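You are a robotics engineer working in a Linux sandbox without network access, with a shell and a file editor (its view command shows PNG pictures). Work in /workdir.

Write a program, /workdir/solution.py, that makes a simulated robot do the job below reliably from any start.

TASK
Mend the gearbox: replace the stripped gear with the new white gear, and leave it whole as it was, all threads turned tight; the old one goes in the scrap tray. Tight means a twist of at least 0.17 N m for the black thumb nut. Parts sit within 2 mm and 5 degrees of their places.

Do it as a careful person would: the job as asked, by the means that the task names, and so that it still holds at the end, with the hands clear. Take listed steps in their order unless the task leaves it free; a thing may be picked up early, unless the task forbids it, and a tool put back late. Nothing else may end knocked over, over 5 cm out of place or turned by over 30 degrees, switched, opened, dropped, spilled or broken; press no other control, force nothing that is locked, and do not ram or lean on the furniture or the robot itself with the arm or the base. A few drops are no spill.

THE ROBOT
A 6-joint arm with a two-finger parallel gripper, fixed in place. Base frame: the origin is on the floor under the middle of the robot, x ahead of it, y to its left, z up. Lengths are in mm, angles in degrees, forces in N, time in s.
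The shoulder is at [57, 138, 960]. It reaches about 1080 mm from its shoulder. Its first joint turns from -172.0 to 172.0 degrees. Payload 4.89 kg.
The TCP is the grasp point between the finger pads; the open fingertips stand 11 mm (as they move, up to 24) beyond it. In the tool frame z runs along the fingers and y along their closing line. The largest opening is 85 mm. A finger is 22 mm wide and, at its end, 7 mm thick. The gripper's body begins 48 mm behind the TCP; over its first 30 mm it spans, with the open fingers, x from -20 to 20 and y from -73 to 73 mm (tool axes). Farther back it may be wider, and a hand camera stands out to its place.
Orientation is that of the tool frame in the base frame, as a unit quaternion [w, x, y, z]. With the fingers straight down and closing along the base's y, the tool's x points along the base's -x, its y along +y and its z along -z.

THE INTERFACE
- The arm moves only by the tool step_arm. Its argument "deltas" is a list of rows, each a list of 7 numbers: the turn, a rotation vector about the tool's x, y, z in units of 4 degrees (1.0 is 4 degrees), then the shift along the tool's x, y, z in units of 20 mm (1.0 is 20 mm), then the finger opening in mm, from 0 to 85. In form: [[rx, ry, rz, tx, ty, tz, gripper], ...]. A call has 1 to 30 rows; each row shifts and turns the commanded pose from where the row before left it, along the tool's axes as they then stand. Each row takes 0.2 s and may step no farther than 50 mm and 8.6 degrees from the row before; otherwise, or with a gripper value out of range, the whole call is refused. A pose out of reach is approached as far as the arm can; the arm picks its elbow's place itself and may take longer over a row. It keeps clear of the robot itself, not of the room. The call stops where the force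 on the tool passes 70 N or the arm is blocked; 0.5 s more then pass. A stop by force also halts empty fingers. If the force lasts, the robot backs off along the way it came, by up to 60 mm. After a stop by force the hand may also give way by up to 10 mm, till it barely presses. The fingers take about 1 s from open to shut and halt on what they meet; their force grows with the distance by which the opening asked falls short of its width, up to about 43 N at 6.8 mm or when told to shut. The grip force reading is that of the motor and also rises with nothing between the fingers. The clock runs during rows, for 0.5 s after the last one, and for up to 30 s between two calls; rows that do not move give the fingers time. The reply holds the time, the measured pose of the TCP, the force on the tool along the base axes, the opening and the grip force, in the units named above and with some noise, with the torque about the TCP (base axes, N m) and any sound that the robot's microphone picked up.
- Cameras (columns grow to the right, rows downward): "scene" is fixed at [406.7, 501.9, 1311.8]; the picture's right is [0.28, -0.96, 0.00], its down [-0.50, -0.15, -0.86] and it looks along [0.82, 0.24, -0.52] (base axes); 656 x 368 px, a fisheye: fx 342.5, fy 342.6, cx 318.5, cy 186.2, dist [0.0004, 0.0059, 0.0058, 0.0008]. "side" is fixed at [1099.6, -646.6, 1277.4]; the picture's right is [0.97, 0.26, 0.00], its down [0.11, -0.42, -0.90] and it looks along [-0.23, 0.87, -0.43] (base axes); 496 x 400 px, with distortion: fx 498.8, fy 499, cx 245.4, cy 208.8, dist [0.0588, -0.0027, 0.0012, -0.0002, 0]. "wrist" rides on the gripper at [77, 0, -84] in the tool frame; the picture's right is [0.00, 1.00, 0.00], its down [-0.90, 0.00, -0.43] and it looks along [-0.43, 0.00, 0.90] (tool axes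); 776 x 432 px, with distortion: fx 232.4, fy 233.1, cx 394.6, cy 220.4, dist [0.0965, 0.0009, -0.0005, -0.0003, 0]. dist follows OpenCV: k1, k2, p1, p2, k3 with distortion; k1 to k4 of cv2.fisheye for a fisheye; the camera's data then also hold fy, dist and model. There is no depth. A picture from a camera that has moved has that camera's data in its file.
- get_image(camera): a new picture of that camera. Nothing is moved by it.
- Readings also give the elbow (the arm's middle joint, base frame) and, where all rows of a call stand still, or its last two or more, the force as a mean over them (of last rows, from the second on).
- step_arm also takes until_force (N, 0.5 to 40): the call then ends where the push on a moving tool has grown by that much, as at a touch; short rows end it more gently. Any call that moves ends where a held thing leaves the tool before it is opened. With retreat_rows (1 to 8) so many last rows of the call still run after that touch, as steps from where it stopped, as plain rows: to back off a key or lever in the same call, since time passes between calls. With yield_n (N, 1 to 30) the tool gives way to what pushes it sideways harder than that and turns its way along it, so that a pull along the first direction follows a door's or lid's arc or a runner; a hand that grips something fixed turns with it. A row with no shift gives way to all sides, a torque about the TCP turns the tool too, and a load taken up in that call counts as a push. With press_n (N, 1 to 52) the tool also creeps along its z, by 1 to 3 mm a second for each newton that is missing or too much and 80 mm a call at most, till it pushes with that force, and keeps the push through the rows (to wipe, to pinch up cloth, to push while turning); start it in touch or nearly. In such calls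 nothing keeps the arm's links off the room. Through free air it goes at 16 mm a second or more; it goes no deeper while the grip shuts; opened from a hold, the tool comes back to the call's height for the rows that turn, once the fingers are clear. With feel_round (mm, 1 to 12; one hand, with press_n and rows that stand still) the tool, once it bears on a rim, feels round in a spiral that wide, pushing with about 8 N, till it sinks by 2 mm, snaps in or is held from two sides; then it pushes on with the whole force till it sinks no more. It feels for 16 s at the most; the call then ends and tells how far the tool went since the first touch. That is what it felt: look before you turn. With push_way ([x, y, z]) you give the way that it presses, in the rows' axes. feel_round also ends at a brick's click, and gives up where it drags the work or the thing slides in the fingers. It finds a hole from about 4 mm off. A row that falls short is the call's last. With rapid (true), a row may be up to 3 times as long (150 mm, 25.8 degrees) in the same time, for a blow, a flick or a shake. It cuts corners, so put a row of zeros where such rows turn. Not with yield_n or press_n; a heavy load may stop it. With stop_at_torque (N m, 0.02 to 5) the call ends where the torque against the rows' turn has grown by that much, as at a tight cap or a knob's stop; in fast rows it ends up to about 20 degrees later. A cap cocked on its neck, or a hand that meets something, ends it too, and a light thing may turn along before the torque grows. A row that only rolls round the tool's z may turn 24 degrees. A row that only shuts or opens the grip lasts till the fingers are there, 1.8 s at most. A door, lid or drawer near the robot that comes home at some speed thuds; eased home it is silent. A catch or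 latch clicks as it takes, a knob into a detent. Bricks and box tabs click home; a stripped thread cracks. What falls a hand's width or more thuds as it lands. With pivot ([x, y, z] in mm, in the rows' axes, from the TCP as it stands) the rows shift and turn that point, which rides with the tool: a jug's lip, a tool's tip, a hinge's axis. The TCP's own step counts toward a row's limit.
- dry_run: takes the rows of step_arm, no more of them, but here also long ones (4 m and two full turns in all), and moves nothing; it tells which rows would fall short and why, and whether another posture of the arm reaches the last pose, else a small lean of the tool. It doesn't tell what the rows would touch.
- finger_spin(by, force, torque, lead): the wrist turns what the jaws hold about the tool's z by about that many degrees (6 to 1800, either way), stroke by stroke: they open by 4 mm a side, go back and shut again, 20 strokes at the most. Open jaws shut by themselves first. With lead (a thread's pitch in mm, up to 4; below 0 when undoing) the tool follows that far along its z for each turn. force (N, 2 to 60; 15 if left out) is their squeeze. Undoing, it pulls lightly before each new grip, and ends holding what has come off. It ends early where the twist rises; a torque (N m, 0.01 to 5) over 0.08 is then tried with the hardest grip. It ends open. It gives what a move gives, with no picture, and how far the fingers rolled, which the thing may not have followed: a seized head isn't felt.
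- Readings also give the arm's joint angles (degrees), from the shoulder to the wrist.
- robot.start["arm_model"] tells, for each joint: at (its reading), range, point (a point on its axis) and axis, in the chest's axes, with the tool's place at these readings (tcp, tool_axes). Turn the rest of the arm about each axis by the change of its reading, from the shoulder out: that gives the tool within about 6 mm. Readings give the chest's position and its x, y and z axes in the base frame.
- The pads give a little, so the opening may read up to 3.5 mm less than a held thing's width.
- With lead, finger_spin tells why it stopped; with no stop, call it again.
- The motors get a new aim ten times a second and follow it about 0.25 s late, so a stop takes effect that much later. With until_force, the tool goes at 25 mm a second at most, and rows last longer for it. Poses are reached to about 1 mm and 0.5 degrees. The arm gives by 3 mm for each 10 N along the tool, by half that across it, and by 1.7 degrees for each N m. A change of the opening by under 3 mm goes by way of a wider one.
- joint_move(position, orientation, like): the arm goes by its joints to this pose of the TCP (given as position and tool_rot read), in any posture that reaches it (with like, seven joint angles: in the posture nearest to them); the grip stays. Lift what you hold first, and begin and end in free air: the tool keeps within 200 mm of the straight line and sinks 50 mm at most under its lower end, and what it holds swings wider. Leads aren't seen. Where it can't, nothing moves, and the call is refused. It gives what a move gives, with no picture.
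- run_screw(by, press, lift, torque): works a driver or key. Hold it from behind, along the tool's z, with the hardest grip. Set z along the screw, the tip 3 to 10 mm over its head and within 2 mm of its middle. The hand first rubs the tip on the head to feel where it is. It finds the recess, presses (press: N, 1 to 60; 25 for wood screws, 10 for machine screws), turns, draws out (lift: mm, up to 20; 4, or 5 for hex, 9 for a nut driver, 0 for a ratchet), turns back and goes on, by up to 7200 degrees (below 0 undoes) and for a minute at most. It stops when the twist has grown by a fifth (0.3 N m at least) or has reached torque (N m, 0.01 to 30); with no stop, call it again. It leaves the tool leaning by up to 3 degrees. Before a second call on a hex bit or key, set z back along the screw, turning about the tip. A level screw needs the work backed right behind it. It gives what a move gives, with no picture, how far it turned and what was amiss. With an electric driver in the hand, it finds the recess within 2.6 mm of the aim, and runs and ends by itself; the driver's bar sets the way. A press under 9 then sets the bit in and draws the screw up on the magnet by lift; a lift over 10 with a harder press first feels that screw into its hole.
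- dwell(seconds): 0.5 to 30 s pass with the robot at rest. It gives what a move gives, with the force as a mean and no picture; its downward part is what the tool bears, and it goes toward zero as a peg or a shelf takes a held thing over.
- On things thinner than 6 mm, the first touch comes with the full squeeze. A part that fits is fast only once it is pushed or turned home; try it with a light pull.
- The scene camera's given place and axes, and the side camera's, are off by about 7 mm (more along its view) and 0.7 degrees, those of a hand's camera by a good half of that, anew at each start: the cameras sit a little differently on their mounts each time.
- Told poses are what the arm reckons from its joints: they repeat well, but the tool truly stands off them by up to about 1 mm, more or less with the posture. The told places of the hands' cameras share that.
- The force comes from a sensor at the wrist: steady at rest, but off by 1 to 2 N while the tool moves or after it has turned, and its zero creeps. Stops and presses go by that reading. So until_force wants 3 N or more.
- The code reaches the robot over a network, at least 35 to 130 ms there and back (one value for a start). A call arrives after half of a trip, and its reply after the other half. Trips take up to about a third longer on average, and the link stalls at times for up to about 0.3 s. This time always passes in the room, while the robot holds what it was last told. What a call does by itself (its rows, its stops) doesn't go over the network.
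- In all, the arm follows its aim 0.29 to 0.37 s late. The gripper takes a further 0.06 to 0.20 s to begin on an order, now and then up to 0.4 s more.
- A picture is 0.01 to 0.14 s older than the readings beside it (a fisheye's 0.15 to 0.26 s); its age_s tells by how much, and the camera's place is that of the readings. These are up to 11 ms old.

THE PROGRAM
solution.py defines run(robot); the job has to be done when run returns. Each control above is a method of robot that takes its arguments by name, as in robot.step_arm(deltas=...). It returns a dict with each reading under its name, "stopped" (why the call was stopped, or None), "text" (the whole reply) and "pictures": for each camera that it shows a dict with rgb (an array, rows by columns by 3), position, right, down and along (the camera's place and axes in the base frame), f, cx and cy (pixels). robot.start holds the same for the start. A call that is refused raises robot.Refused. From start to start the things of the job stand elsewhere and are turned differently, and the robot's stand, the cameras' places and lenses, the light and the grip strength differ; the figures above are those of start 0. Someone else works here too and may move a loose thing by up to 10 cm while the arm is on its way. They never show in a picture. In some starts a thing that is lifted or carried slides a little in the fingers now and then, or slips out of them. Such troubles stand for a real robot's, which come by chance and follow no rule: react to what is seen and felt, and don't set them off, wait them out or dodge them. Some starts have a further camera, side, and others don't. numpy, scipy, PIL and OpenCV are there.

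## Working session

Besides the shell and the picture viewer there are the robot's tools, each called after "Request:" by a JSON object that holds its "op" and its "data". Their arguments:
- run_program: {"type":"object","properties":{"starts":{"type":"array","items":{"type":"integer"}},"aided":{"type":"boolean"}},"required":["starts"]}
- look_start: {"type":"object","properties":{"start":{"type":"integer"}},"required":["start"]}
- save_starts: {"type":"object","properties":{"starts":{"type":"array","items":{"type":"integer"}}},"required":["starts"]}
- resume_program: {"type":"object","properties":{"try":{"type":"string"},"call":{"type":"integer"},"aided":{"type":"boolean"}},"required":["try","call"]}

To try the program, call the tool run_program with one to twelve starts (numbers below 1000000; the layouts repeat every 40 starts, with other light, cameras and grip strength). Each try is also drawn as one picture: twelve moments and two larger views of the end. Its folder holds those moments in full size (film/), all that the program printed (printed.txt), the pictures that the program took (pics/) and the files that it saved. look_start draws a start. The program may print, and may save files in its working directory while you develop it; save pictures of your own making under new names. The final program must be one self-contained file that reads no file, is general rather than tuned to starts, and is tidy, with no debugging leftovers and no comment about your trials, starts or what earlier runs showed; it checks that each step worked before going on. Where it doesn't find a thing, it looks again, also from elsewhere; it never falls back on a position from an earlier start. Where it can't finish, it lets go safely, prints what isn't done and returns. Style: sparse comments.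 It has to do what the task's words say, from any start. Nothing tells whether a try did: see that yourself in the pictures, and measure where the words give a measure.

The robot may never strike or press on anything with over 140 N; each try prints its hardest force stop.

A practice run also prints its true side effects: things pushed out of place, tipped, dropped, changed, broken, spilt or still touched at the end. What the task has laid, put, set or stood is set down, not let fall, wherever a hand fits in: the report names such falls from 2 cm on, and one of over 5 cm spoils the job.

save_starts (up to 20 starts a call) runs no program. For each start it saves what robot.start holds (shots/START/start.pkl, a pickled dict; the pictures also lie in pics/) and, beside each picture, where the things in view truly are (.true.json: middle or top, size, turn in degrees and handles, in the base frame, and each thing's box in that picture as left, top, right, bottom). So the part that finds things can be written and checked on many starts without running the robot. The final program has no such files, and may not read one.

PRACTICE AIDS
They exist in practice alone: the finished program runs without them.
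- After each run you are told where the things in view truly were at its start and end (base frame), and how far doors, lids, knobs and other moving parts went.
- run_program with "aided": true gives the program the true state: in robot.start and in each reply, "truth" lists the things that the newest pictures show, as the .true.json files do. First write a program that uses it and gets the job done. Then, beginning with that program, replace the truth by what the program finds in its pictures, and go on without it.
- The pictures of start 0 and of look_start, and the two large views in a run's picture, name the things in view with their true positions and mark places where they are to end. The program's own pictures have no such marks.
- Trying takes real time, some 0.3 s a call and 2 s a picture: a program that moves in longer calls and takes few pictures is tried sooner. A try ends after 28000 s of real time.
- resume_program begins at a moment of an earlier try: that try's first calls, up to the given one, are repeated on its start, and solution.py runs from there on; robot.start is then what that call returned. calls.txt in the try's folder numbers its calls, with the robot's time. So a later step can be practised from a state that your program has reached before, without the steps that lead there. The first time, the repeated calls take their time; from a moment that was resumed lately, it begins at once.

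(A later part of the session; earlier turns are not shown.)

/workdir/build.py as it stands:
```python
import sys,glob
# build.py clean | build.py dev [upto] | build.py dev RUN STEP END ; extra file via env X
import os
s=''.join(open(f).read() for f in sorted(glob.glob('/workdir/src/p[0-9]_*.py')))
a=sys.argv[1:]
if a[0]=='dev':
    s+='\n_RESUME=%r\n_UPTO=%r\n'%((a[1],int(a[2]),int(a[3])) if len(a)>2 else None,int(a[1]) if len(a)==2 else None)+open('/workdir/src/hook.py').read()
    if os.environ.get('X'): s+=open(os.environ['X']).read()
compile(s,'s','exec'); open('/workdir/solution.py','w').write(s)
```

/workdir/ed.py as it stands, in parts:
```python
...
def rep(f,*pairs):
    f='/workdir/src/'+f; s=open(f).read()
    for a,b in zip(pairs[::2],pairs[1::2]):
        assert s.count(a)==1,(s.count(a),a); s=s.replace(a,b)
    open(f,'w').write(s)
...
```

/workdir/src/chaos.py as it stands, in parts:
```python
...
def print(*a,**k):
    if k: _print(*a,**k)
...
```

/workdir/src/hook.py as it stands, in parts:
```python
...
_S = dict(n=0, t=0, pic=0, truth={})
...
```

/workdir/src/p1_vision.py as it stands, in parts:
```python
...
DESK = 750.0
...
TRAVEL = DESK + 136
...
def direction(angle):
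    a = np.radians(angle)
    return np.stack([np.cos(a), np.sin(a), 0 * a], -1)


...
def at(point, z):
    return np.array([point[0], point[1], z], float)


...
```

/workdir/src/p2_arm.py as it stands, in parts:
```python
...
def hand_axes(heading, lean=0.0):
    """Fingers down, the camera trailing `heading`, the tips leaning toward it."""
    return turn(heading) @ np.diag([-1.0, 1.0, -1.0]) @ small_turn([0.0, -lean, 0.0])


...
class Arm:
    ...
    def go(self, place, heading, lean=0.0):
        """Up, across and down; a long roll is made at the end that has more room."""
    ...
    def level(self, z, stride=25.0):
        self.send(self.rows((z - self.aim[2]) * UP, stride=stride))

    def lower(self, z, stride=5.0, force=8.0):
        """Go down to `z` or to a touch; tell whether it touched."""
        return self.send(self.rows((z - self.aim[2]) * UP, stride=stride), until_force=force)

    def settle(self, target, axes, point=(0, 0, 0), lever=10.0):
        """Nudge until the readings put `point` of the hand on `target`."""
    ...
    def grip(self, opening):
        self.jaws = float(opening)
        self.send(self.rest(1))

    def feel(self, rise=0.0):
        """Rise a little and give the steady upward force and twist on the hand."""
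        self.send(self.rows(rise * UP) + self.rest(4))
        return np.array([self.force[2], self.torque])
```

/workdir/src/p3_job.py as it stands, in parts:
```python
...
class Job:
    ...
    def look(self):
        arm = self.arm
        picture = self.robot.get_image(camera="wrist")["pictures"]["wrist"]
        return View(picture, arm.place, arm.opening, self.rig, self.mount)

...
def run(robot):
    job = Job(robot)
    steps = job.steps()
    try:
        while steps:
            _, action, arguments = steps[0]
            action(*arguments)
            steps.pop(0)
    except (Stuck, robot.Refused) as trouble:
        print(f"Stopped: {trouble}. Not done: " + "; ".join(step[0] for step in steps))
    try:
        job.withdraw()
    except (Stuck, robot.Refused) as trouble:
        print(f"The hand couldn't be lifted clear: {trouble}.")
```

Request:
{"op": "run_program", "data": {"starts": [108,109,110,111,1112,2233,3354,4475,5596,6717,7838,8959]}}

```text
start 108: the program ran to its end; ended at 939 s after 596 calls; force stops 0; side effects: none; picture: runs/040_start108/film.png
truly, at the start (base frame, mm): gearbox frame middle [600.0, 428.0, 788.0], turned -48.0 degrees; gearbox cover middle [600.0, 428.0, 824.0], turned -48.0 degrees; white gear middle [513.0, 696.0, 768.0], turned 178.0 degrees; blue gear middle [607.0, 420.0, 805.0], turned -48.0 degrees; green gear middle [630.0, 394.0, 809.0], turned -48.0 degrees; black thumb nut middle [544.0, 492.0, 826.0], turned -48.0 degrees; black thumb nut middle [656.0, 364.0, 826.0], turned -48.0 degrees; stripped gear middle [586.0, 447.0, 801.0], turned -48.0 degrees; tray scrap top [751.0, 300.0, 754.0], turned -44.0 degrees; spares tray middle [477.0, 644.0, 754.0], turned -73.0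 degrees
truly, at the end (base frame, mm): gearbox frame middle [600.0, 429.0, 788.0], turned -49.0 degrees; gearbox cover middle [600.0, 429.0, 824.0], turned -49.0 degrees; white gear middle [585.0, 446.0, 801.0], turned 131.0 degrees; blue gear middle [607.0, 420.0, 805.0], turned -49.0 degrees; green gear middle [630.0, 394.0, 809.0], turned -139.0 degrees; black thumb nut middle [544.0, 493.0, 826.0], turned 103.0 degrees; black thumb nut middle [656.0, 365.0, 826.0], turned 120.0 degrees; stripped gear middle [751.0, 297.0, 768.0], turned 135.0 degrees; tray scrap top [751.0, 300.0, 754.0], turned -44.0 degrees; scrap tray middle [751.0, 300.0, 760.0], turned -44.0 degrees; white knight middle [783.0, 625.0, 770.0], turned 59.0 degrees; white queen middle [804.0, 604.0, 772.0], turned -33.0 degrees; white rook middle [772.0, 636.0, 770.0], turned -16.0 degrees; white bishop middle [794.0, 615.0, 771.0], turned -16.0 degrees; white king middle [816.0, 593.0, 773.0], turned -45.0 degrees; white bishop middle [827.0, 582.0, 771.0], turned -19.0 degrees
truly, parts that move: carton lid turns from 0 (shut) to 150 (open) degrees: -0 at the start, -0 to -0 on the way, -0 at the end; clock start and pause key slides from 0 (shut) to 2 (open) mm: -0 at the start, -0 to -0 on the way, -0 at the end; clock lever turns from -4 (shut) to 4 (open) degrees: 3.5 at the start, 3.5 to 3.5 on the way, 3.5 at the end; clock plus one minute key slides from 0 (shut) to 2 (open) mm: -0 at the start, -0 to -0 on the way, -0 at the end; far chessboard half turns from 180 (shut) to 0 (open) degrees: -0 at the start, -0 to -0 on the way, -0 at the end

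start 109: the program ran to its end; ended at 904 s after 533 calls; force stops 0; side effects: none; picture: runs/040_start109/film.png
truly, at the start (base frame, mm): gearbox frame middle [786.0, 498.0, 788.0], turned -47.0 degrees; gearbox cover middle [786.0, 498.0, 824.0], turned -47.0 degrees; white gear middle [632.0, 393.0, 764.0], turned -87.0 degrees; blue gear middle [794.0, 489.0, 805.0], turned -47.0 degrees; green gear middle [817.0, 464.0, 809.0], turned -47.0 degrees; black thumb nut middle [729.0, 560.0, 826.0], turned -47.0 degrees; black thumb nut middle [844.0, 435.0, 826.0], turned -47.0 degrees; stripped gear middle [772.0, 516.0, 801.0], turned -47.0 degrees; tray scrap top [786.0, 233.0, 754.0], turned -27.0 degrees; scrap tray middle [786.0, 233.0, 760.0], turned -27.0 degrees
truly, at the end (base frame, mm): gearbox frame middle [786.0, 498.0, 788.0], turned -48.0 degrees; gearbox cover middle [786.0, 498.0, 824.0], turned -48.0 degrees; white gear middle [770.0, 515.0, 801.0], turned -34.0 degrees; blue gear middle [794.0, 490.0, 805.0], turned 129.0 degrees; green gear middle [817.0, 464.0, 809.0], turned 162.0 degrees; black thumb nut middle [729.0, 561.0, 826.0], turned 112.0 degrees; black thumb nut middle [843.0, 435.0, 826.0], turned 69.0 degrees; stripped gear middle [785.0, 231.0, 768.0], turned 128.0 degrees; tray scrap top [786.0, 233.0, 754.0], turned -27.0 degrees; white rook middle [843.0, 566.0, 770.0], turned -16.0 degrees; white knight middle [853.0, 554.0, 770.0], turned 59.0 degrees; white bishop middle [864.0, 544.0, 771.0], turned -16.0 degrees; white queen middle [875.0, 534.0, 772.0], turned -33.0 degrees; white pawn middle [853.0, 578.0, 768.0], turned -52.0 degrees; white pawn middle [865.0, 566.0, 768.0],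 turned -46.0 degrees; white king middle [886.0, 522.0, 773.0], turned -45.0 degrees
truly, parts that move: carton lid turns from 0 (shut) to 150 (open) degrees: -0 at the start, -0 to -0 on the way, -0 at the end

start 110: the program ran to its end; ended at 884 s after 504 calls; force stops 0; side effects: none; picture: runs/040_start110/film.png
truly, at the start (base frame, mm): gearbox frame middle [680.0, 388.0, 788.0], turned -70.0 degrees; gearbox cover middle [680.0, 388.0, 824.0], turned -70.0 degrees; white gear middle [518.0, 597.0, 768.0], turned -177.0 degrees; blue gear middle [684.0, 378.0, 805.0], turned -70.0 degrees; green gear middle [696.0, 345.0, 809.0], turned -70.0 degrees; black thumb nut middle [650.0, 468.0, 826.0], turned -70.0 degrees; black thumb nut middle [709.0, 308.0, 826.0], turned -70.0 degrees; stripped gear middle [674.0, 411.0, 801.0], turned -70.0 degrees; tray scrap top [868.0, 233.0, 754.0], turned -12.0 degrees
truly, at the end (base frame, mm): gearbox frame middle [680.0, 388.0, 788.0], turned -70.0 degrees; gearbox cover middle [680.0, 388.0, 824.0], turned -70.0 degrees; white gear middle [672.0, 410.0, 801.0], turned 110.0 degrees; blue gear middle [684.0, 378.0, 805.0], turned -100.0 degrees; green gear middle [696.0, 345.0, 809.0], turned -101.0 degrees; black thumb nut middle [651.0, 468.0, 826.0], turned 94.0 degrees; black thumb nut middle [709.0, 308.0, 826.0], turned 104.0 degrees; stripped gear middle [866.0, 233.0, 768.0], turned 75.0 degrees; tray scrap top [868.0, 233.0, 754.0], turned -12.0 degrees; white knight middle [853.0, 554.0, 770.0], turned 59.0 degrees; white queen middle [875.0, 533.0, 772.0], turned -33.0 degrees; white rook middle [843.0, 565.0, 770.0], turned -16.0 degrees; white bishop middle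 [865.0, 544.0, 771.0], turned -16.0 degrees; white king middle [886.0, 522.0, 773.0], turned -45.0 degrees; white bishop middle [897.0, 511.0, 771.0], turned -19.0 degrees; white knight middle [908.0, 500.0, 770.0], turned 49.0 degrees
truly, parts that move: carton lid turns from 0 (shut) to 150 (open) degrees: -0 at the start, -0 to -0 on the way, -0 at the end; clock lever turns from -4 (shut) to 4 (open) degrees: 3.5 at the start, 3.5 to 3.5 on the way, 3.5 at the end

start 111: the program ran to its end; ended at 879 s after 492 calls; force stops 0; side effects: none; picture: runs/040_start111/film.png
truly, at the start (base frame, mm): gearbox frame middle [571.0, 486.0, 788.0], turned -48.0 degrees; gearbox cover middle [571.0, 486.0, 824.0], turned -48.0 degrees; white gear middle [410.0, 655.0, 768.0], turned -167.0 degrees; blue gear middle [579.0, 478.0, 805.0], turned -48.0 degrees; green gear middle [602.0, 452.0, 809.0], turned -48.0 degrees; black thumb nut middle [514.0, 549.0, 826.0], turned -48.0 degrees; black thumb nut middle [628.0, 423.0, 826.0], turned -48.0 degrees; stripped gear middle [557.0, 504.0, 801.0], turned -48.0 degrees; tray scrap top [727.0, 331.0, 754.0], turned -33.0 degrees; spares tray middle [419.0, 709.0, 754.0], turned -26.0 degrees
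truly, at the end (base frame, mm): gearbox frame middle [571.0, 486.0, 788.0], turned -48.0 degrees; gearbox cover middle [571.0, 486.0, 824.0], turned -48.0 degrees; white gear middle [556.0, 504.0, 801.0], turned 132.0 degrees; blue gear middle [579.0, 478.0, 805.0], turned -48.0 degrees; green gear middle [602.0, 452.0, 809.0], turned -92.0 degrees; black thumb nut middle [514.0, 549.0, 826.0], turned 132.0 degrees; black thumb nut middle [628.0, 423.0, 826.0], turned 126.0 degrees; stripped gear middle [727.0, 333.0, 768.0], turned 0.0 degrees; tray scrap top [727.0, 331.0, 754.0], turned -33.0 degrees; white knight middle [747.0, 660.0, 770.0], turned 59.0 degrees; white rook middle [737.0, 671.0, 770.0], turned -16.0 degrees; white bishop middle [759.0, 650.0, 771.0], turned -16.0 degrees; white queen middle [769.0, 639.0, 772.0], turned -33.0 degrees; white king middle [780.0, 628.0, 773.0], turned -45.0 degrees; white bishop middle [791.0, 617.0, 771.0], turned -19.0 degrees; white knight middle [802.0, 606.0, 770.0], turned 49.0 degrees
truly, parts that move: carton lid turns from 0 (shut) to 150 (open) degrees: -0 at the start, -0 to -0 on the way, -0 at the end; clock start and pause key slides from 0 (shut) to 2 (open) mm: -0 at the start, -0 to -0 on the way, -0 at the end; clock lever turns from -4 (shut) to 4 (open) degrees: 3.5 at the start, 3.5 to 3.5 on the way, 3.5 at the end

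start 1112: the program ran to its end; ended at 880 s after 511 calls; force stops 0; side effects: none; picture: runs/040_start1112/film.png
truly, at the start (base frame, mm): gearbox frame middle [713.0, 436.0, 788.0], turned 0.0 degrees; gearbox cover middle [713.0, 436.0, 824.0], turned 0.0 degrees; white gear middle [480.0, 555.0, 768.0], turned 17.0 degrees; blue gear middle [724.0, 436.0, 805.0], turned 0.0 degrees; green gear middle [758.0, 436.0, 809.0], turned 0.0 degrees; black thumb nut middle [628.0, 436.0, 826.0], turned 0.0 degrees; black thumb nut middle [798.0, 436.0, 826.0], turned 0.0 degrees; stripped gear middle [689.0, 438.0, 801.0], turned 0.0 degrees; tray scrap top [824.0, 291.0, 754.0], turned -43.0 degrees
truly, at the end (base frame, mm): gearbox frame middle [712.0, 436.0, 788.0], turned 0.0 degrees; gearbox cover middle [712.0, 436.0, 824.0], turned 0.0 degrees; white gear middle [689.0, 436.0, 801.0], turned 73.0 degrees; blue gear middle [723.0, 436.0, 805.0], turned 149.0 degrees; green gear middle [758.0, 436.0, 809.0], turned -2.0 degrees; black thumb nut middle [627.0, 436.0, 826.0], turned 120.0 degrees; black thumb nut middle [797.0, 436.0, 826.0], turned 143.0 degrees; stripped gear middle [823.0, 289.0, 768.0], turned 120.0 degrees; tray scrap top [824.0, 291.0, 754.0], turned -43.0 degrees; white rook middle [843.0, 566.0, 770.0], turned -16.0 degrees; white knight middle [853.0, 554.0, 770.0], turned 59.0 degrees; white bishop middle [864.0, 544.0, 771.0], turned -16.0 degrees; white queen middle [875.0, 534.0, 772.0], turned -33.0 degrees; white pawn middle [853.0, 578.0, 768.0], turned -52.0 degrees; white pawn middle [865.0, 566.0, 768.0], turned -46.0 degrees; white king middle [886.0, 522.0, 773.0], turned -45.0 degrees
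truly, parts that move: carton lid turns from 0 (shut) to 150 (open) degrees: -0 at the start, -0 to -0 on the way, -0 at the end

start 2233: the program ran to its end; ended at 843 s after 524 calls; force stops 0; side effects: none; picture: runs/040_start2233/film.png
truly, at the start (base frame, mm): gearbox frame middle [701.0, 380.0, 788.0], turned -30.0 degrees; gearbox cover middle [701.0, 380.0, 824.0], turned -30.0 degrees; white gear middle [494.0, 571.0, 768.0], turned -11.0 degrees; blue gear middle [710.0, 374.0, 805.0], turned -30.0 degrees; green gear middle [740.0, 357.0, 809.0], turned -30.0 degrees; black thumb nut middle [627.0, 422.0, 826.0], turned -30.0 degrees; black thumb nut middle [774.0, 337.0, 826.0], turned -30.0 degrees; stripped gear middle [682.0, 393.0, 801.0], turned -30.0 degrees; tray scrap top [824.0, 220.0, 754.0], turned -48.0 degrees; scrap tray middle [824.0, 220.0, 760.0], turned -48.0 degrees
truly, at the end (base frame, mm): gearbox frame middle [699.0, 380.0, 788.0], turned -30.0 degrees; gearbox cover middle [699.0, 380.0, 824.0], turned -31.0 degrees; white gear middle [679.0, 392.0, 801.0], turned 44.0 degrees; blue gear middle [709.0, 374.0, 805.0], turned -30.0 degrees; green gear middle [739.0, 357.0, 809.0], turned -15.0 degrees; black thumb nut middle [626.0, 423.0, 826.0], turned 137.0 degrees; black thumb nut middle [773.0, 337.0, 826.0], turned 129.0 degrees; stripped gear middle [822.0, 219.0, 768.0], turned 90.0 degrees; tray scrap top [824.0, 220.0, 754.0], turned -48.0 degrees; white knight middle [853.0, 554.0, 770.0], turned 59.0 degrees; white rook middle [843.0, 566.0, 770.0], turned -16.0 degrees; white queen middle [875.0, 534.0, 772.0], turned -33.0 degrees; white bishop middle [864.0, 544.0, 771.0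], turned -16.0 degrees; white king middle [886.0, 522.0, 773.0], turned -45.0 degrees; white bishop middle [897.0, 511.0, 771.0], turned -19.0 degrees; white knight middle [908.0, 500.0, 770.0], turned 49.0 degrees
truly, parts that move: carton lid turns from 0 (shut) to 150 (open) degrees: -0 at the start, -0 to -0 on the way, -0 at the end; far chessboard half turns from 180 (shut) to 0 (open) degrees: -0 at the start, -0 to -0 on the way, -0 at the end

start 3354: the program ran to its end; ended at 904 s after 525 calls; force stops 0; side effects: none; picture: runs/040_start3354/film.png
truly, at the start (base frame, mm): gearbox frame middle [774.0, 459.0, 788.0], turned -19.0 degrees; gearbox cover middle [774.0, 459.0, 824.0], turned -19.0 degrees; white gear middle [691.0, 321.0, 764.0], turned -39.0 degrees; blue gear middle [785.0, 455.0, 805.0], turned -19.0 degrees; green gear middle [818.0, 444.0, 809.0], turned -19.0 degrees; black thumb nut middle [694.0, 486.0, 826.0], turned -19.0 degrees; black thumb nut middle [855.0, 431.0, 826.0], turned -19.0 degrees; stripped gear middle [753.0, 468.0, 801.0], turned -19.0 degrees; tray scrap top [854.0, 213.0, 754.0], turned -56.0 degrees; spares tray middle [521.0, 562.0, 754.0], turned -60.0 degrees
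truly, at the end (base frame, mm): gearbox frame middle [774.0, 458.0, 788.0], turned -19.0 degrees; gearbox cover middle [773.0, 458.0, 824.0], turned -19.0 degrees; white gear middle [752.0, 466.0, 801.0], turned 161.0 degrees; blue gear middle [784.0, 454.0, 805.0], turned -19.0 degrees; green gear middle [817.0, 443.0, 809.0], turned -154.0 degrees; black thumb nut middle [693.0, 486.0, 826.0], turned 81.0 degrees; black thumb nut middle [854.0, 430.0, 826.0], turned 112.0 degrees; stripped gear middle [855.0, 213.0, 768.0], turned 0.0 degrees; tray scrap top [854.0, 213.0, 754.0], turned -56.0 degrees; white rook middle [843.0, 565.0, 770.0], turned -16.0 degrees; white knight middle [853.0, 554.0, 770.0], turned 59.0 degrees; white bishop middle [865.0, 544.0, 771.0], turned -16.0 degrees; white queen middle [875.0, 533.0, 772.0], turned -33.0 degrees; white king middle [886.0, 522.0, 773.0], turned -45.0 degrees; white pawn middle [865.0, 566.0, 768.0], turned -46.0 degrees; white pawn middle [853.0, 577.0, 768.0], turned -52.0 degrees
truly, parts that move: carton lid turns from 0 (shut) to 150 (open) degrees: -0 at the start, -0 to -0 on the way, -0 at the end; clock lever turns from -4 (shut) to 4 (open) degrees: 3.5 at the start, 3.5 to 3.5 on the way, 3.5 at the end

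start 4475: the program ran to its end; ended at 892 s after 485 calls; force stops 0; side effects: none; picture: runs/040_start4475/film.png
truly, at the start (base frame, mm): gearbox frame middle [737.0, 570.0, 788.0], turned -45.0 degrees; gearbox cover middle [737.0, 570.0, 824.0], turned -45.0 degrees; white gear middle [593.0, 537.0, 764.0], turned -17.0 degrees; blue gear middle [745.0, 562.0, 805.0], turned -45.0 degrees; green gear middle [769.0, 538.0, 809.0], turned -45.0 degrees; black thumb nut middle [676.0, 630.0, 826.0], turned -45.0 degrees; black thumb nut middle [797.0, 511.0, 826.0], turned -45.0 degrees; stripped gear middle [722.0, 588.0, 801.0], turned -45.0 degrees; tray scrap top [855.0, 363.0, 754.0], turned -50.0 degrees
truly, at the end (base frame, mm): gearbox frame middle [738.0, 570.0, 788.0], turned -45.0 degrees; gearbox cover middle [738.0, 570.0, 824.0], turned -45.0 degrees; white gear middle [721.0, 586.0, 801.0], turned -45.0 degrees; blue gear middle [746.0, 562.0, 805.0], turned -45.0 degrees; green gear middle [770.0, 538.0, 809.0], turned -104.0 degrees; black thumb nut middle [677.0, 630.0, 826.0], turned 110.0 degrees; black thumb nut middle [798.0, 510.0, 826.0], turned 36.0 degrees; stripped gear middle [853.0, 363.0, 768.0], turned 75.0 degrees; tray scrap top [855.0, 363.0, 754.0], turned -50.0 degrees; white knight middle [818.0, 660.0, 770.0], turned 59.0 degrees; white rook middle [808.0, 671.0, 770.0], turned -16.0 degrees; white bishop middle [829.0, 650.0, 771.0], turned -16.0 degrees; white queen middle [840.0, 639.0, 772.0], turned -33.0 degrees; white king middle [851.0, 628.0, 773.0], turned -45.0 degrees; white bishop middle [862.0, 617.0, 771.0], turned -19.0 degrees; white pawn middle [830.0, 672.0, 768.0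], turned -46.0 degrees
truly, parts that move: carton lid turns from 0 (shut) to 150 (open) degrees: -0 at the start, -0 to -0 on the way, -0 at the end; clock start and pause key slides from 0 (shut) to 2 (open) mm: -0 at the start, -0 to -0 on the way, -0 at the end; clock lever turns from -4 (shut) to 4 (open) degrees: 3.5 at the start, 3.5 to 3.5 on the way, 3.5 at the end; far chessboard half turns from 180 (shut) to 0 (open) degrees: -0 at the start, -0 to -0 on the way, -0 at the end

start 5596: the program ran to its end; ended at 872 s after 520 calls; force stops 0; side effects: none; picture: runs/040_start5596/film.png
truly, at the start (base frame, mm): gearbox frame middle [715.0, 317.0, 788.0], turned -59.0 degrees; gearbox cover middle [715.0, 317.0, 824.0], turned -59.0 degrees; white gear middle [552.0, 460.0, 768.0], turned 90.0 degrees; blue gear middle [720.0, 307.0, 805.0], turned -59.0 degrees; green gear middle [738.0, 277.0, 809.0], turned -59.0 degrees; black thumb nut middle [672.0, 390.0, 826.0], turned -59.0 degrees; black thumb nut middle [758.0, 243.0, 826.0], turned -59.0 degrees; stripped gear middle [705.0, 338.0, 801.0], turned -59.0 degrees; tray scrap top [893.0, 194.0, 754.0], turned -64.0 degrees; spares tray middle [572.0, 521.0, 754.0], turned -51.0 degrees
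truly, at the end (base frame, mm): gearbox frame middle [715.0, 317.0, 788.0], turned -60.0 degrees; gearbox cover middle [715.0, 318.0, 824.0], turned -60.0 degrees; white gear middle [703.0, 338.0, 801.0], turned 120.0 degrees; blue gear middle [721.0, 308.0, 805.0], turned -60.0 degrees; green gear middle [738.0, 278.0, 809.0], turned -76.0 degrees; black thumb nut middle [672.0, 391.0, 826.0], turned 98.0 degrees; black thumb nut middle [758.0, 244.0, 826.0], turned 97.0 degrees; stripped gear middle [891.0, 195.0, 768.0], turned 60.0 degrees; tray scrap top [893.0, 194.0, 754.0], turned -64.0 degrees; scrap tray middle [893.0, 194.0, 760.0], turned -64.0 degrees; white queen middle [911.0, 498.0, 772.0], turned -33.0 degrees; white king middle [922.0, 486.0, 773.0], turned -45.0 degrees; white knight middle [889.0, 519.0, 770.0], turned 59.0 degrees; white bishop middle [900.0, 509.0, 771.0], turned -16.0 degrees; white bishop middle [933.0, 476.0, 771.0], turned -19.0 degrees; white rook middle [878.0, 530.0, 770.0], turned -16.0 degrees
truly, parts that move: carton lid turns from 0 (shut) to 150 (open) degrees: -0 at the start, -0 to -0 on the way, -0 at the end; far chessboard half turns from 180 (shut) to 0 (open) degrees: -0 at the start, -0 to -0 on the way, -0 at the end

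start 6717: the program ran to its end; ended at 879 s after 497 calls; force stops 0; side effects: none; picture: runs/040_start6717/film.png
truly, at the start (base frame, mm): gearbox frame middle [642.0, 474.0, 788.0], turned -48.0 degrees; gearbox cover middle [642.0, 474.0, 824.0], turned -48.0 degrees; white gear middle [480.0, 642.0, 768.0], turned 78.0 degrees; blue gear middle [649.0, 466.0, 805.0], turned -48.0 degrees; green gear middle [672.0, 440.0, 809.0], turned -48.0 degrees; black thumb nut middle [584.0, 537.0, 826.0], turned -48.0 degrees; black thumb nut middle [699.0, 411.0, 826.0], turned -48.0 degrees; stripped gear middle [628.0, 493.0, 801.0], turned -48.0 degrees; tray scrap top [833.0, 370.0, 754.0], turned -29.0 degrees
truly, at the end (base frame, mm): gearbox frame middle [642.0, 475.0, 788.0], turned -48.0 degrees; gearbox cover middle [642.0, 475.0, 824.0], turned -48.0 degrees; white gear middle [626.0, 492.0, 801.0], turned 133.0 degrees; blue gear middle [649.0, 467.0, 805.0], turned -35.0 degrees; green gear middle [672.0, 442.0, 809.0], turned -50.0 degrees; black thumb nut middle [584.0, 538.0, 826.0], turned 86.0 degrees; black thumb nut middle [699.0, 412.0, 826.0], turned 137.0 degrees; stripped gear middle [833.0, 368.0, 768.0], turned 165.0 degrees; tray scrap top [833.0, 370.0, 754.0], turned -29.0 degrees; white knight middle [818.0, 660.0, 770.0], turned 59.0 degrees; scrap tray middle [833.0, 370.0, 760.0], turned -29.0 degrees; white rook middle [808.0, 671.0, 770.0], turned -16.0 degrees; white queen middle [840.0, 639.0, 772.0], turned -33.0 degrees; white bishop middle [829.0, 650.0, 771.0], turned -16.0 degrees; white king middle [851.0, 628.0, 773.0], turned -45.0 degrees; white bishop middle [862.0, 617.0, 771.0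], turned -19.0 degrees
truly, parts that move: carton lid turns from 0 (shut) to 150 (open) degrees: -0 at the start, -0 to -0 on the way, -0 at the end; clock start and pause key slides from 0 (shut) to 2 (open) mm: -0 at the start, -0 to -0 on the way, -0 at the end; clock lever turns from -4 (shut) to 4 (open) degrees: 3.5 at the start, 3.5 to 3.5 on the way, 3.5 at the end; clock plus one minute key slides from 0 (shut) to 2 (open) mm: -0 at the start, -0 to -0 on the way, -0 at the end

start 7838: the program ran to its end; ended at 370 s after 192 calls; force stops 0; side effects: none; picture: runs/040_start7838/film.png
truly, at the start (base frame, mm): gearbox frame middle [620.0, 467.0, 788.0], turned -1.0 degrees; gearbox cover middle [620.0, 467.0, 824.0], turned -1.0 degrees; white gear middle [386.0, 570.0, 768.0], turned 175.0 degrees; blue gear middle [631.0, 467.0, 805.0], turned -1.0 degrees; green gear middle [666.0, 466.0, 809.0], turned -1.0 degrees; black thumb nut middle [535.0, 468.0, 826.0], turned -1.0 degrees; black thumb nut middle [705.0, 466.0, 826.0], turned -1.0 degrees; stripped gear middle [597.0, 469.0, 801.0], turned -1.0 degrees; tray scrap top [693.0, 259.0, 754.0], turned -68.0 degrees; spares tray middle [410.0, 620.0, 754.0], turned -35.0 degrees
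truly, at the end (base frame, mm): gearbox frame middle [620.0, 467.0, 788.0], turned -1.0 degrees; gearbox cover middle [623.0, 534.0, 757.0], turned 5.0 degrees; white gear middle [386.0, 570.0, 768.0], turned 175.0 degrees; blue gear middle [631.0, 467.0, 805.0], turned -1.0 degrees; green gear middle [666.0, 466.0, 809.0], turned -1.0 degrees; black thumb nut middle [535.0, 563.0, 756.0], turned -86.0 degrees; black thumb nut middle [717.0, 370.0, 756.0], turned 71.0 degrees; stripped gear middle [597.0, 469.0, 801.0], turned -1.0 degrees; tray scrap top [693.0, 259.0, 754.0], turned -68.0 degrees; spares tray middle [410.0, 620.0, 754.0], turned -35.0 degrees; mug middle [353.0, 934.0, 797.0], turned 155.0 degrees
truly, parts that move: carton lid turns from 0 (shut) to 150 (open) degrees: -0 at the start, -0 to -0 on the way, -0 at the end; clock start and pause key slides from 0 (shut) to 2 (open) mm: -0 at the start, -0 to -0 on the way, -0 at the end; clock lever turns from -4 (shut) to 4 (open) degrees: 3.5 at the start, 3.5 to 3.5 on the way, 3.5 at the end; clock plus one minute key slides from 0 (shut) to 2 (open) mm: -0 at the start, -0 to -0 on the way, -0 at the end; clock reset key slides from 0 (shut) to 2 (open) mm: -0 at the start, -0 to -0 on the way, -0 at the end
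Stopped: the cover is nowhere in sight. Not done: take off the cover; take off the green gear; take off the blue gear; scrap the stripped gear; fit the white gear; fit the blue gear; fit the green gear; fit the cover; fit the right thumb nut; fit the left thumb nut; check the finished work

start 8959: the program ran to its end; ended at 1035 s after 595 calls; force stops 0; side effects: none; picture: runs/040_start8959/film.png
truly, at the start (base frame, mm): gearbox frame middle [687.0, 581.0, 788.0], turned -46.0 degrees; gearbox cover middle [687.0, 581.0, 824.0], turned -46.0 degrees; white gear middle [426.0, 662.0, 768.0], turned 113.0 degrees; blue gear middle [695.0, 573.0, 805.0], turned -46.0 degrees; green gear middle [719.0, 548.0, 809.0], turned -46.0 degrees; black thumb nut middle [629.0, 643.0, 826.0], turned -46.0 degrees; black thumb nut middle [746.0, 520.0, 826.0], turned -46.0 degrees; stripped gear middle [673.0, 599.0, 801.0], turned -46.0 degrees; tray scrap top [573.0, 478.0, 754.0], turned -168.0 degrees; scrap tray middle [573.0, 478.0, 760.0], turned -168.0 degrees; spares tray middle [446.0, 659.0, 754.0], turned -55.0 degrees
truly, at the end (base frame, mm): gearbox frame middle [688.0, 581.0, 788.0], turned -47.0 degrees; gearbox cover middle [688.0, 581.0, 824.0], turned -47.0 degrees; white gear middle [672.0, 598.0, 801.0], turned 135.0 degrees; blue gear middle [696.0, 573.0, 805.0], turned 26.0 degrees; green gear middle [720.0, 547.0, 809.0], turned -76.0 degrees; black thumb nut middle [630.0, 642.0, 826.0], turned 124.0 degrees; black thumb nut middle [746.0, 519.0, 826.0], turned -22.0 degrees; stripped gear middle [573.0, 479.0, 768.0], turned -15.0 degrees; tray scrap top [573.0, 478.0, 754.0], turned -168.0 degrees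; white queen middle [769.0, 640.0, 772.0], turned -33.0 degrees; white knight middle [747.0, 660.0, 770.0], turned 59.0 degrees; white bishop middle [758.0, 650.0, 771.0], turned -16.0 degrees; white rook middle [737.0, 672.0, 770.0], turned -16.0 degrees; white king middle [780.0, 628.0, 773.0], turned -45.0 degrees; white bishop middle [791.0, 617.0, 771.0], turned -19.0 degrees; white pawn middle [769.0, 662.0, 768.0], turned -19.0 degrees
truly, parts that move: carton lid turns from 0 (shut) to 150 (open) degrees: -0 at the start, -0 to -0 on the way, -0 at the end; clock start and pause key slides from 0 (shut) to 2 (open) mm: -0 at the start, -0 to -0 on the way, -0 at the end; clock lever turns from -4 (shut) to 4 (open) degrees: 3.5 at the start, 3.5 to 3.5 on the way, 3.5 at the end; clock plus one minute key slides from 0 (shut) to 2 (open) mm: -0 at the start, -0 to -0 on the way, -0 at the end
```

```bash
cd /workdir; sed -n '138,162p' runs/040_start7838/calls.txt | cut -c1-170; ls runs/040_start7838/pics | grep png | tail -24 | tr '\n' ' '
```

```text
138 294.7 s step_arm
139 297.0 s step_arm
140 297.3 s get_image
141 299.7 s step_arm
142 299.8 s get_image
143 301.2 s step_arm
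144 302.4 s step_arm
145 303.6 s step_arm
146 304.7 s step_arm
147 305.9 s step_arm
148 307.1 s step_arm
149 309.1 s step_arm
150 310.8 s step_arm
151 312.2 s step_arm
152 313.4 s step_arm
153 314.6 s step_arm
154 316.2 s step_arm
155 317.1 s step_arm
156 319.5 s step_arm
157 319.6 s get_image
158 321.5 s step_arm
159 321.6 s get_image
160 323.4 s step_arm
161 323.5 s get_image
162 326.6 s step_arm
034_wrist.png 037_wrist.png 110_wrist.png 112_wrist.png 175_wrist.png 177_wrist.png 193_wrist.png 195_wrist.png 197_wrist.png 199_wrist.png 202_wrist.png 204_wrist.png 206_wrist.png 208_wrist.png 210_wrist.png 212_wrist.png 214_wrist.png 217_wrist.png 219_wrist.png 221_wrist.png 223_wrist.png 225_wrist.png 227_wrist.png 230_wrist.png 
```

View /workdir/runs/040_start7838/film.png

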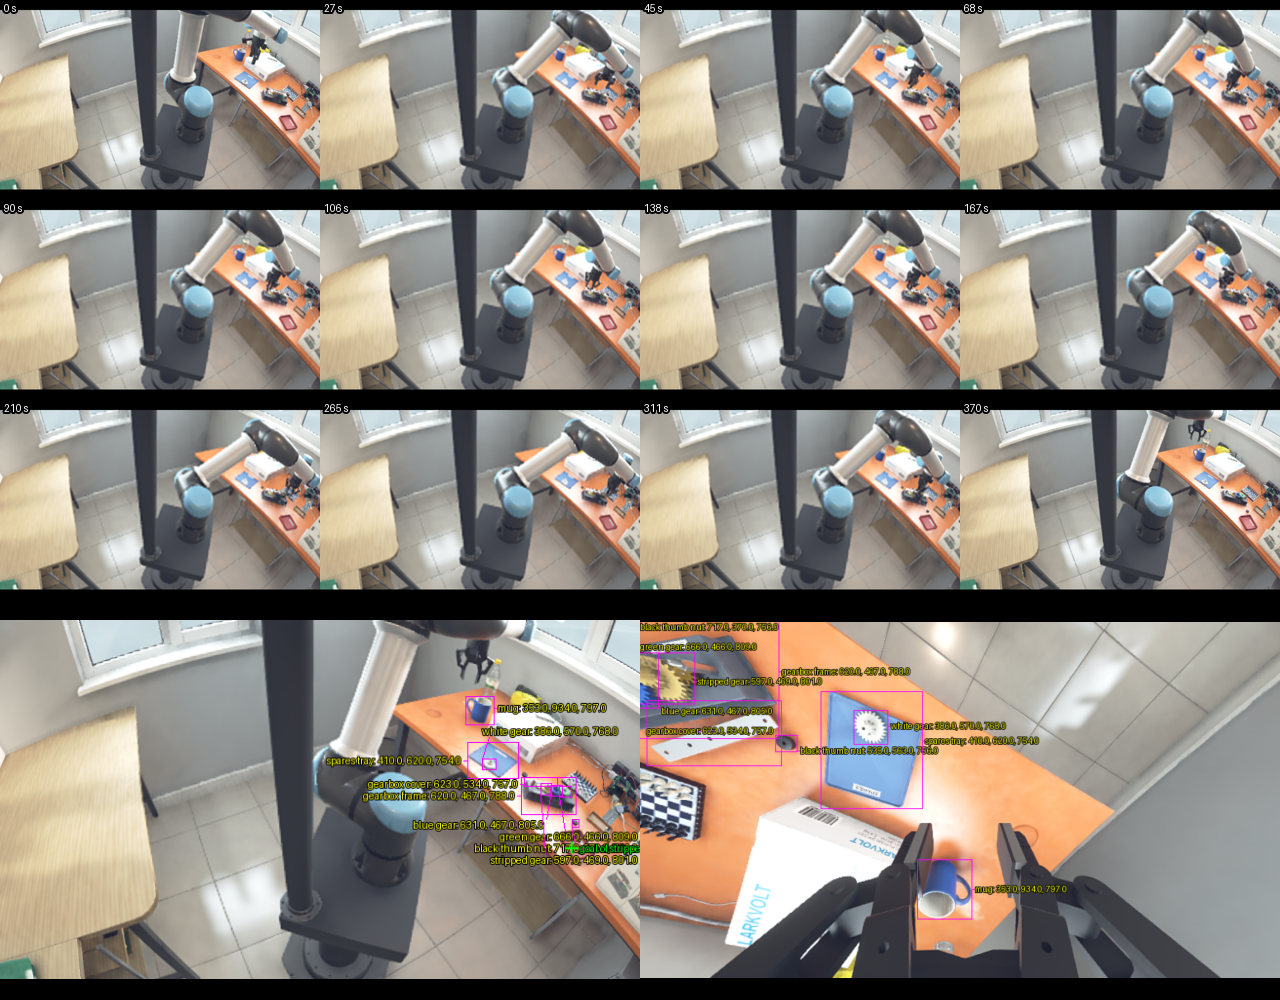

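```bash
cd /workdir && python - <<'E'
import cv2,numpy as np
ims=[cv2.imread(f'runs/040_start7838/pics/{n}_wrist.png') for n in (193,195,197,199)]
cv2.imwrite('v/a.png',np.vstack([np.hstack(ims[:2]),np.hstack(ims[2:])]))
E
cat ed.py; cat src/chaos.py
```

```text
import re
def rep(f,*pairs):
    f='/workdir/src/'+f; s=open(f).read()
    for a,b in zip(pairs[::2],pairs[1::2]):
        assert s.count(a)==1,(s.count(a),a); s=s.replace(a,b)
    open(f,'w').write(s)
def func(f,name,new):
    """replace def name (any indent) with new text (may hold several defs; '' deletes)"""
    f='/workdir/src/'+f; s=open(f).read()
    m=list(re.finditer(r'^( *)def %s\('%name,s,re.M)); assert len(m)==1,(name,len(m)); m=m[0]; ind=len(m[1])
    e=re.search(r'\n+(?= {0,%d}\S)'%ind,s[m.end():]); end=m.end()+e.start() if e else len(s.rstrip('\n'))
    if not new: end=m.end()+e.end()
    open(f,'w').write(s[:m.start()]+new.strip('\n')+s[end:])
V,A,J='p1_vision.py','p2_arm.py','p3_job.py'

_C=dict(job=None,armed=False,rng=None,note='')
_level=Arm.level
def _level2(s,z,stride=25.0):
    job=_C['job']
    if _C['armed'] and job.held and _sys._getframe(1).f_code.co_name in('lift_off','pick_up'):
        _C['armed']=False; rng=_C['rng']; h=min(rng.uniform(0.3,1.7),0.98)*min(z-s.aim[2],70)
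        rows=s.rows(h*UP,stride=25); s.jaws=job.held.width+3.5; rows+=s.rows(at(rng.normal(0,2.5,2),0)*(job.held is job.cover))+s.rest(1); s.jaws=0.0; rows+=s.rows((z-s.aim[2])*UP,stride=25)+s.rest(3)
        _C['note']='h%d'%h; _C['want']=job.held
        return s.send(rows)
    return _level(s,z,stride)
Arm.level=_level2
_look3=Job.look
def _look4(s):
    v=_look3(s); p=_C.get('want')
    if p:
        key=p.name.split()[-1] if not p.colour else p.name
        T=[t for t in _S['rep'].get('truth',[]) if key in t['name']]
        others=[q for q in s.nuts if q is not p] if p in s.nuts else []
        T=[t for t in T if all(apart(t['centre'],s.seat_pose(q) if q.seated else q.pose)>8 for q in others)]
        if T:
            t=T[0]; b=to_body(s.frame,t['centre'])-p.seat; _C['note']+=' du%d dv%d z%d tilt%d v%d'%(b[0],b[1],t['foot_top_z'][0]-750,t['tilt'],v.n); _C['want']=None
    return v
Job.look=_look4
_transfer=Job.transfer
def _transfer2(s,part,put):
    if _C['rng'] is None: _C['rng']=np.random.default_rng(int(s.frame[0]*1000))
    if getattr(part,'gone',0): return
    _C.update(job=s,armed=_WHO(s,part,put),note='')
    try: _transfer(s,part,put); r='ok%d'%s.attempt
    except Stuck as e:
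        r='STUCK'; part.gone=1
        if s.held or part.seated: raise
    finally:
        if _C['note']: _print(part.name[:5],put.__name__[:4],_C['note'],r)
Job.transfer=_transfer2
_print=print
def print(*a,**k):
    if k: _print(*a,**k)
_WHO=lambda s,part,put: True
```

View /workdir/v/a.png

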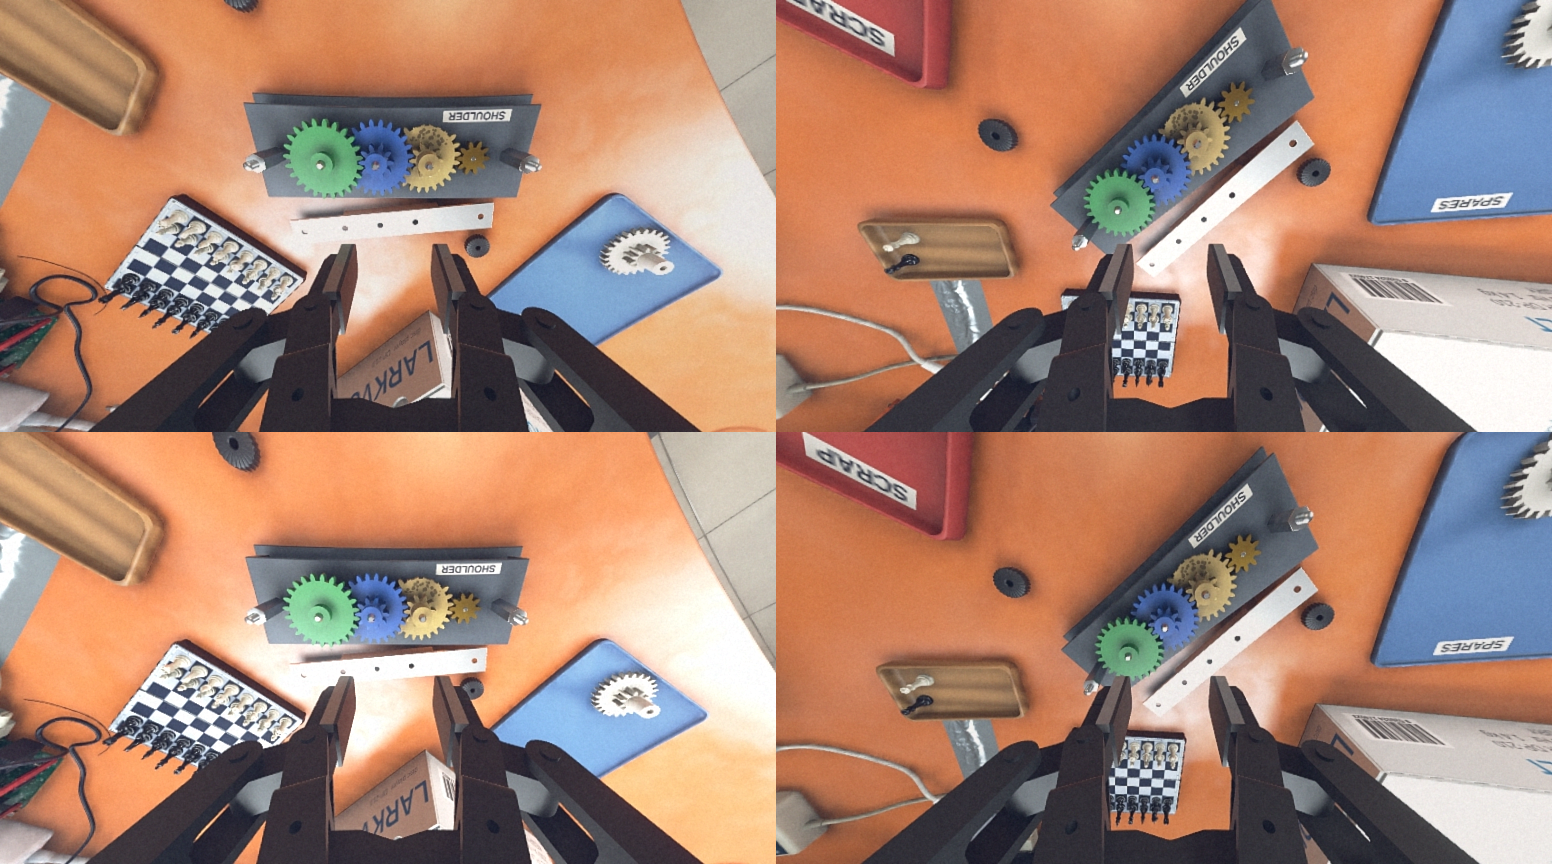

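```bash
cd /workdir && sed -i 's/on_mat/in_spares/g' src/p3_job.py && python - <<'E'
import sys; sys.path.insert(0,'/workdir')
from ed import *
rep(J,'''    except (Stuck, robot.Refused) as trouble:
        print(f"Stopped''','''    except (Stuck, robot.Refused, ValueError, cv2.error) as trouble:
        print(f"Stopped''')
E
grep -n "take(part)\|spares" src/p3_job.py; python build.py dev 4
```

```text
153:        """How much free floor lies round each spot of the bare desk and of the spares tray."""
169:        in_spares = self.desk.value(self.desk.bare, places) == 0
170:        places[in_spares, 2] += TRAY_FLOOR
172:        cost += 600 * in_spares * (part is not self.white)
717:                    take(part)
```

Request:
{"op": "run_program", "data": {"starts": [7838], "aided": true}}

```text
start 7838: the program ran to its end; ended at 332 s after 162 calls; force stops 0; side effects: none; picture: runs/041_start7838/film.png
truly, at the start (base frame, mm): gearbox frame middle [620.0, 467.0, 788.0], turned -1.0 degrees; gearbox cover middle [620.0, 467.0, 824.0], turned -1.0 degrees; white gear middle [386.0, 570.0, 768.0], turned 175.0 degrees; blue gear middle [631.0, 467.0, 805.0], turned -1.0 degrees; green gear middle [666.0, 466.0, 809.0], turned -1.0 degrees; black thumb nut middle [535.0, 468.0, 826.0], turned -1.0 degrees; black thumb nut middle [705.0, 466.0, 826.0], turned -1.0 degrees; stripped gear middle [597.0, 469.0, 801.0], turned -1.0 degrees; tray scrap top [693.0, 259.0, 754.0], turned -68.0 degrees; spares tray middle [410.0, 620.0, 754.0], turned -35.0 degrees
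truly, at the end (base frame, mm): gearbox frame middle [620.0, 467.0, 788.0], turned -1.0 degrees; gearbox cover middle [572.0, 365.0, 757.0], turned -16.0 degrees; white gear middle [386.0, 570.0, 768.0], turned 175.0 degrees; blue gear middle [631.0, 467.0, 805.0], turned -1.0 degrees; green gear middle [666.0, 466.0, 809.0], turned -1.0 degrees; black thumb nut middle [535.0, 564.0, 756.0], turned -86.0 degrees; black thumb nut middle [704.0, 376.0, 756.0], turned 71.0 degrees; stripped gear middle [597.0, 469.0, 801.0], turned -1.0 degrees; tray scrap top [693.0, 259.0, 754.0], turned -68.0 degrees; scrap tray middle [693.0, 259.0, 760.0], turned -68.0 degrees; white queen middle [769.0, 569.0, 772.0], turned -33.0 degrees; white king middle [780.0, 558.0, 773.0], turned -45.0 degrees; wooden piece tray middle [846.0, 401.0, 757.0], turned -41.0 degrees; white bishop middle [758.0, 580.0, 771.0], turned -16.0 degrees; white knight middle [747.0, 590.0, 770.0], turned 59.0 degrees; white bishop middle [791.0, 547.0, 771.0], turned -19.0 degrees
truly, parts that move: carton lid turns from 0 (shut) to 150 (open) degrees: -0 at the start, -0 to -0 on the way, -0 at the end; clock start and pause key slides from 0 (shut) to 2 (open) mm: -0 at the start, -0 to -0 on the way, -0 at the end; clock lever turns from -4 (shut) to 4 (open) degrees: 3.5 at the start, 3.5 to 3.5 on the way, 3.5 at the end
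end 162 331.5
```

```bash
cd /workdir && cat > /tmp/x1.py <<'E'

def _tr(s,tag):
    s.look()
    for t in _S['rep'].get('truth',[]):
        if 'cover' in t['name']: print(tag,t['centre'],t['foot_top_z'],'yaw',t['yaw'],'tilt',t['tilt'],'| hand',s.arm.place,s.arm.opening); return t
def _transfer3(s,part,put):
    arm=s.arm; arm.jaws=40.0
    arm.go(np.array([620,560,TRAVEL]),90)
    t=_tr(s,'a'); pose=np.r_[t['centre'][:2],DESK,t['yaw']]
    heading=pose[3]; end=pose[:3]+90*direction(heading)
    arm.go(at(end,TRAVEL),heading); arm.lower(DESK+45); arm.settle(end,hand_axes(heading)); arm.lower(DESK+25.5,3)
    arm.grip(25.3); arm.feel(); _tr(s,'grip')
    for h in (50,100,150,200):
        arm.level(DESK+26+h,8); _tr(s,'up%d'%h)
    arm.feel(); arm.feel(); arm.feel(); _tr(s,'wait')
Job.transfer=_transfer3
Job.withdraw=lambda s:None
E
X=/tmp/x1.py python build.py dev 041_start7838 3 4
```

```text
(no output)
```

Request:
{"op": "resume_program", "data": {"try": "040_start7838", "call": 155, "aided": true}}

```text
start 7838: the program crashed; ended at 317 s after 0 calls; force stops 0; side effects: none; picture: runs/042_start7838/film.png
truly, at the start (base frame, mm): gearbox frame middle [620.0, 467.0, 788.0], turned -1.0 degrees; gearbox cover middle [620.0, 467.0, 824.0], turned -1.0 degrees; white gear middle [386.0, 570.0, 768.0], turned 175.0 degrees; blue gear middle [631.0, 467.0, 805.0], turned -1.0 degrees; green gear middle [666.0, 466.0, 809.0], turned -1.0 degrees; black thumb nut middle [535.0, 468.0, 826.0], turned -1.0 degrees; black thumb nut middle [705.0, 466.0, 826.0], turned -1.0 degrees; stripped gear middle [597.0, 469.0, 801.0], turned -1.0 degrees; tray scrap top [693.0, 259.0, 754.0], turned -68.0 degrees; spares tray middle [410.0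, 620.0, 754.0], turned -35.0 degrees
truly, at the end (base frame, mm): gearbox frame middle [620.0, 467.0, 788.0], turned -1.0 degrees; gearbox cover middle [623.0, 534.0, 757.0], turned 5.0 degrees; white gear middle [386.0, 570.0, 768.0], turned 175.0 degrees; blue gear middle [631.0, 467.0, 805.0], turned -1.0 degrees; green gear middle [666.0, 466.0, 809.0], turned -1.0 degrees; black thumb nut middle [535.0, 563.0, 756.0], turned -86.0 degrees; black thumb nut middle [717.0, 370.0, 756.0], turned 71.0 degrees; stripped gear middle [597.0, 469.0, 801.0], turned -1.0 degrees; tray scrap top [693.0, 259.0, 754.0], turned -68.0 degrees; white knight middle [747.0, 590.0, 770.0], turned 59.0 degrees; white rook middle [737.0, 601.0, 770.0], turned -16.0 degrees; white bishop middle [758.0, 580.0, 771.0], turned -16.0 degrees; white queen middle [769.0, 569.0, 772.0], turned -33.0 degrees; white king middle [780.0, 558.0, 773.0], turned -45.0 degrees; white knight middle [802.0, 536.0, 770.0], turned 49.0 degrees; white pawn middle [759.0, 602.0, 768.0], turned -46.0 degrees
truly, parts that move: carton lid turns from 0 (shut) to 150 (open) degrees: -0 at the start, -0 to -0 on the way, -0 at the end; clock lever turns from -4 (shut) to 4 (open) degrees: 3.5 at the start, 3.5 to 3.5 on the way, 3.5 at the end
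Traceback (most recent call last):
  File "solution.py", line 1447, in run
    _run(_Robot(robot)); print('end', _S['n'], _S['t'])
    ~~~~^^^^^^^^^^^^^^^
  File "solution.py", line 1356, in run
    job = Job(robot)
  File "solution.py", line 686, in __init__
    picture = robot.start["pictures"]["wrist"]
              ~~~~~~~~~~~~~~~~~~~~~~~^^^^^^^^^
KeyError: 'wrist'
```

Request:
{"op": "resume_program", "data": {"try": "040_start7838", "call": 157, "aided": true}}

```text
start 7838: the program ran to its end; ended at 351 s after 22 calls; force stops 0; side effects: gb cover is still touched; picture: runs/043_start7838/film.png
truly, at the start (base frame, mm): gearbox frame middle [620.0, 467.0, 788.0], turned -1.0 degrees; gearbox cover middle [620.0, 467.0, 824.0], turned -1.0 degrees; white gear middle [386.0, 570.0, 768.0], turned 175.0 degrees; blue gear middle [631.0, 467.0, 805.0], turned -1.0 degrees; green gear middle [666.0, 466.0, 809.0], turned -1.0 degrees; black thumb nut middle [535.0, 468.0, 826.0], turned -1.0 degrees; black thumb nut middle [705.0, 466.0, 826.0], turned -1.0 degrees; stripped gear middle [597.0, 469.0, 801.0], turned -1.0 degrees; tray scrap top [693.0, 259.0, 754.0], turned -68.0 degrees; spares tray middle [410.0, 620.0, 754.0], turned -35.0 degrees
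truly, at the end (base frame, mm): gearbox frame middle [620.0, 467.0, 788.0], turned -1.0 degrees; gearbox cover middle [688.0, 540.0, 880.0], turned 5.0 degrees; white gear middle [386.0, 570.0, 768.0], turned 175.0 degrees; blue gear middle [631.0, 467.0, 805.0], turned -1.0 degrees; green gear middle [666.0, 466.0, 809.0], turned -1.0 degrees; black thumb nut middle [535.0, 563.0, 756.0], turned -86.0 degrees; black thumb nut middle [717.0, 370.0, 756.0], turned 71.0 degrees; stripped gear middle [597.0, 469.0, 801.0], turned -1.0 degrees; tray scrap top [693.0, 259.0, 754.0], turned -68.0 degrees; white knight middle [747.0, 590.0, 770.0], turned 59.0 degrees; white queen middle [769.0, 569.0, 772.0], turned -33.0 degrees; white rook middle [737.0, 601.0, 770.0], turned -16.0 degrees; white bishop middle [758.0, 580.0, 771.0], turned -16.0 degrees; white king middle [780.0, 558.0, 773.0], turned -45.0 degrees; white pawn middle [769.0, 591.0, 768.0], turned -19.0 degrees; white pawn middle [759.0, 602.0, 768.0], turned -46.0 degrees
a [623.0, 534.0, 757.0] [750.0, 764.0] yaw 5.0 tilt 180 | hand [619.2 560.1 886.1] 40.0
grip [623.0, 534.0, 757.0] [750.0, 764.0] yaw 5.0 tilt 180 | hand [712.5 541.9 775.9] 26.0
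up50 [629.0, 534.0, 779.0] [740.0, 819.0] yaw 5.0 tilt 160 | hand [712.2 542.  826.5] 25.5
up100 [643.0, 536.0, 807.0] [741.0, 872.0] yaw 5.0 tilt 141 | hand [711.8 541.9 876.4] 26.0
up150 [673.0, 538.0, 835.0] [745.0, 925.0] yaw 5.0 tilt 115 | hand [711.9 542.1 926.7] 26.0
up200 [688.0, 540.0, 881.0] [785.0, 976.0] yaw 5.0 tilt 103 | hand [711.5 541.9 976.4] 26.0
wait [688.0, 540.0, 881.0] [785.0, 976.0] yaw 5.0 tilt 103 | hand [711.6 541.8 976.3] 26.0
end 22 350.7
```

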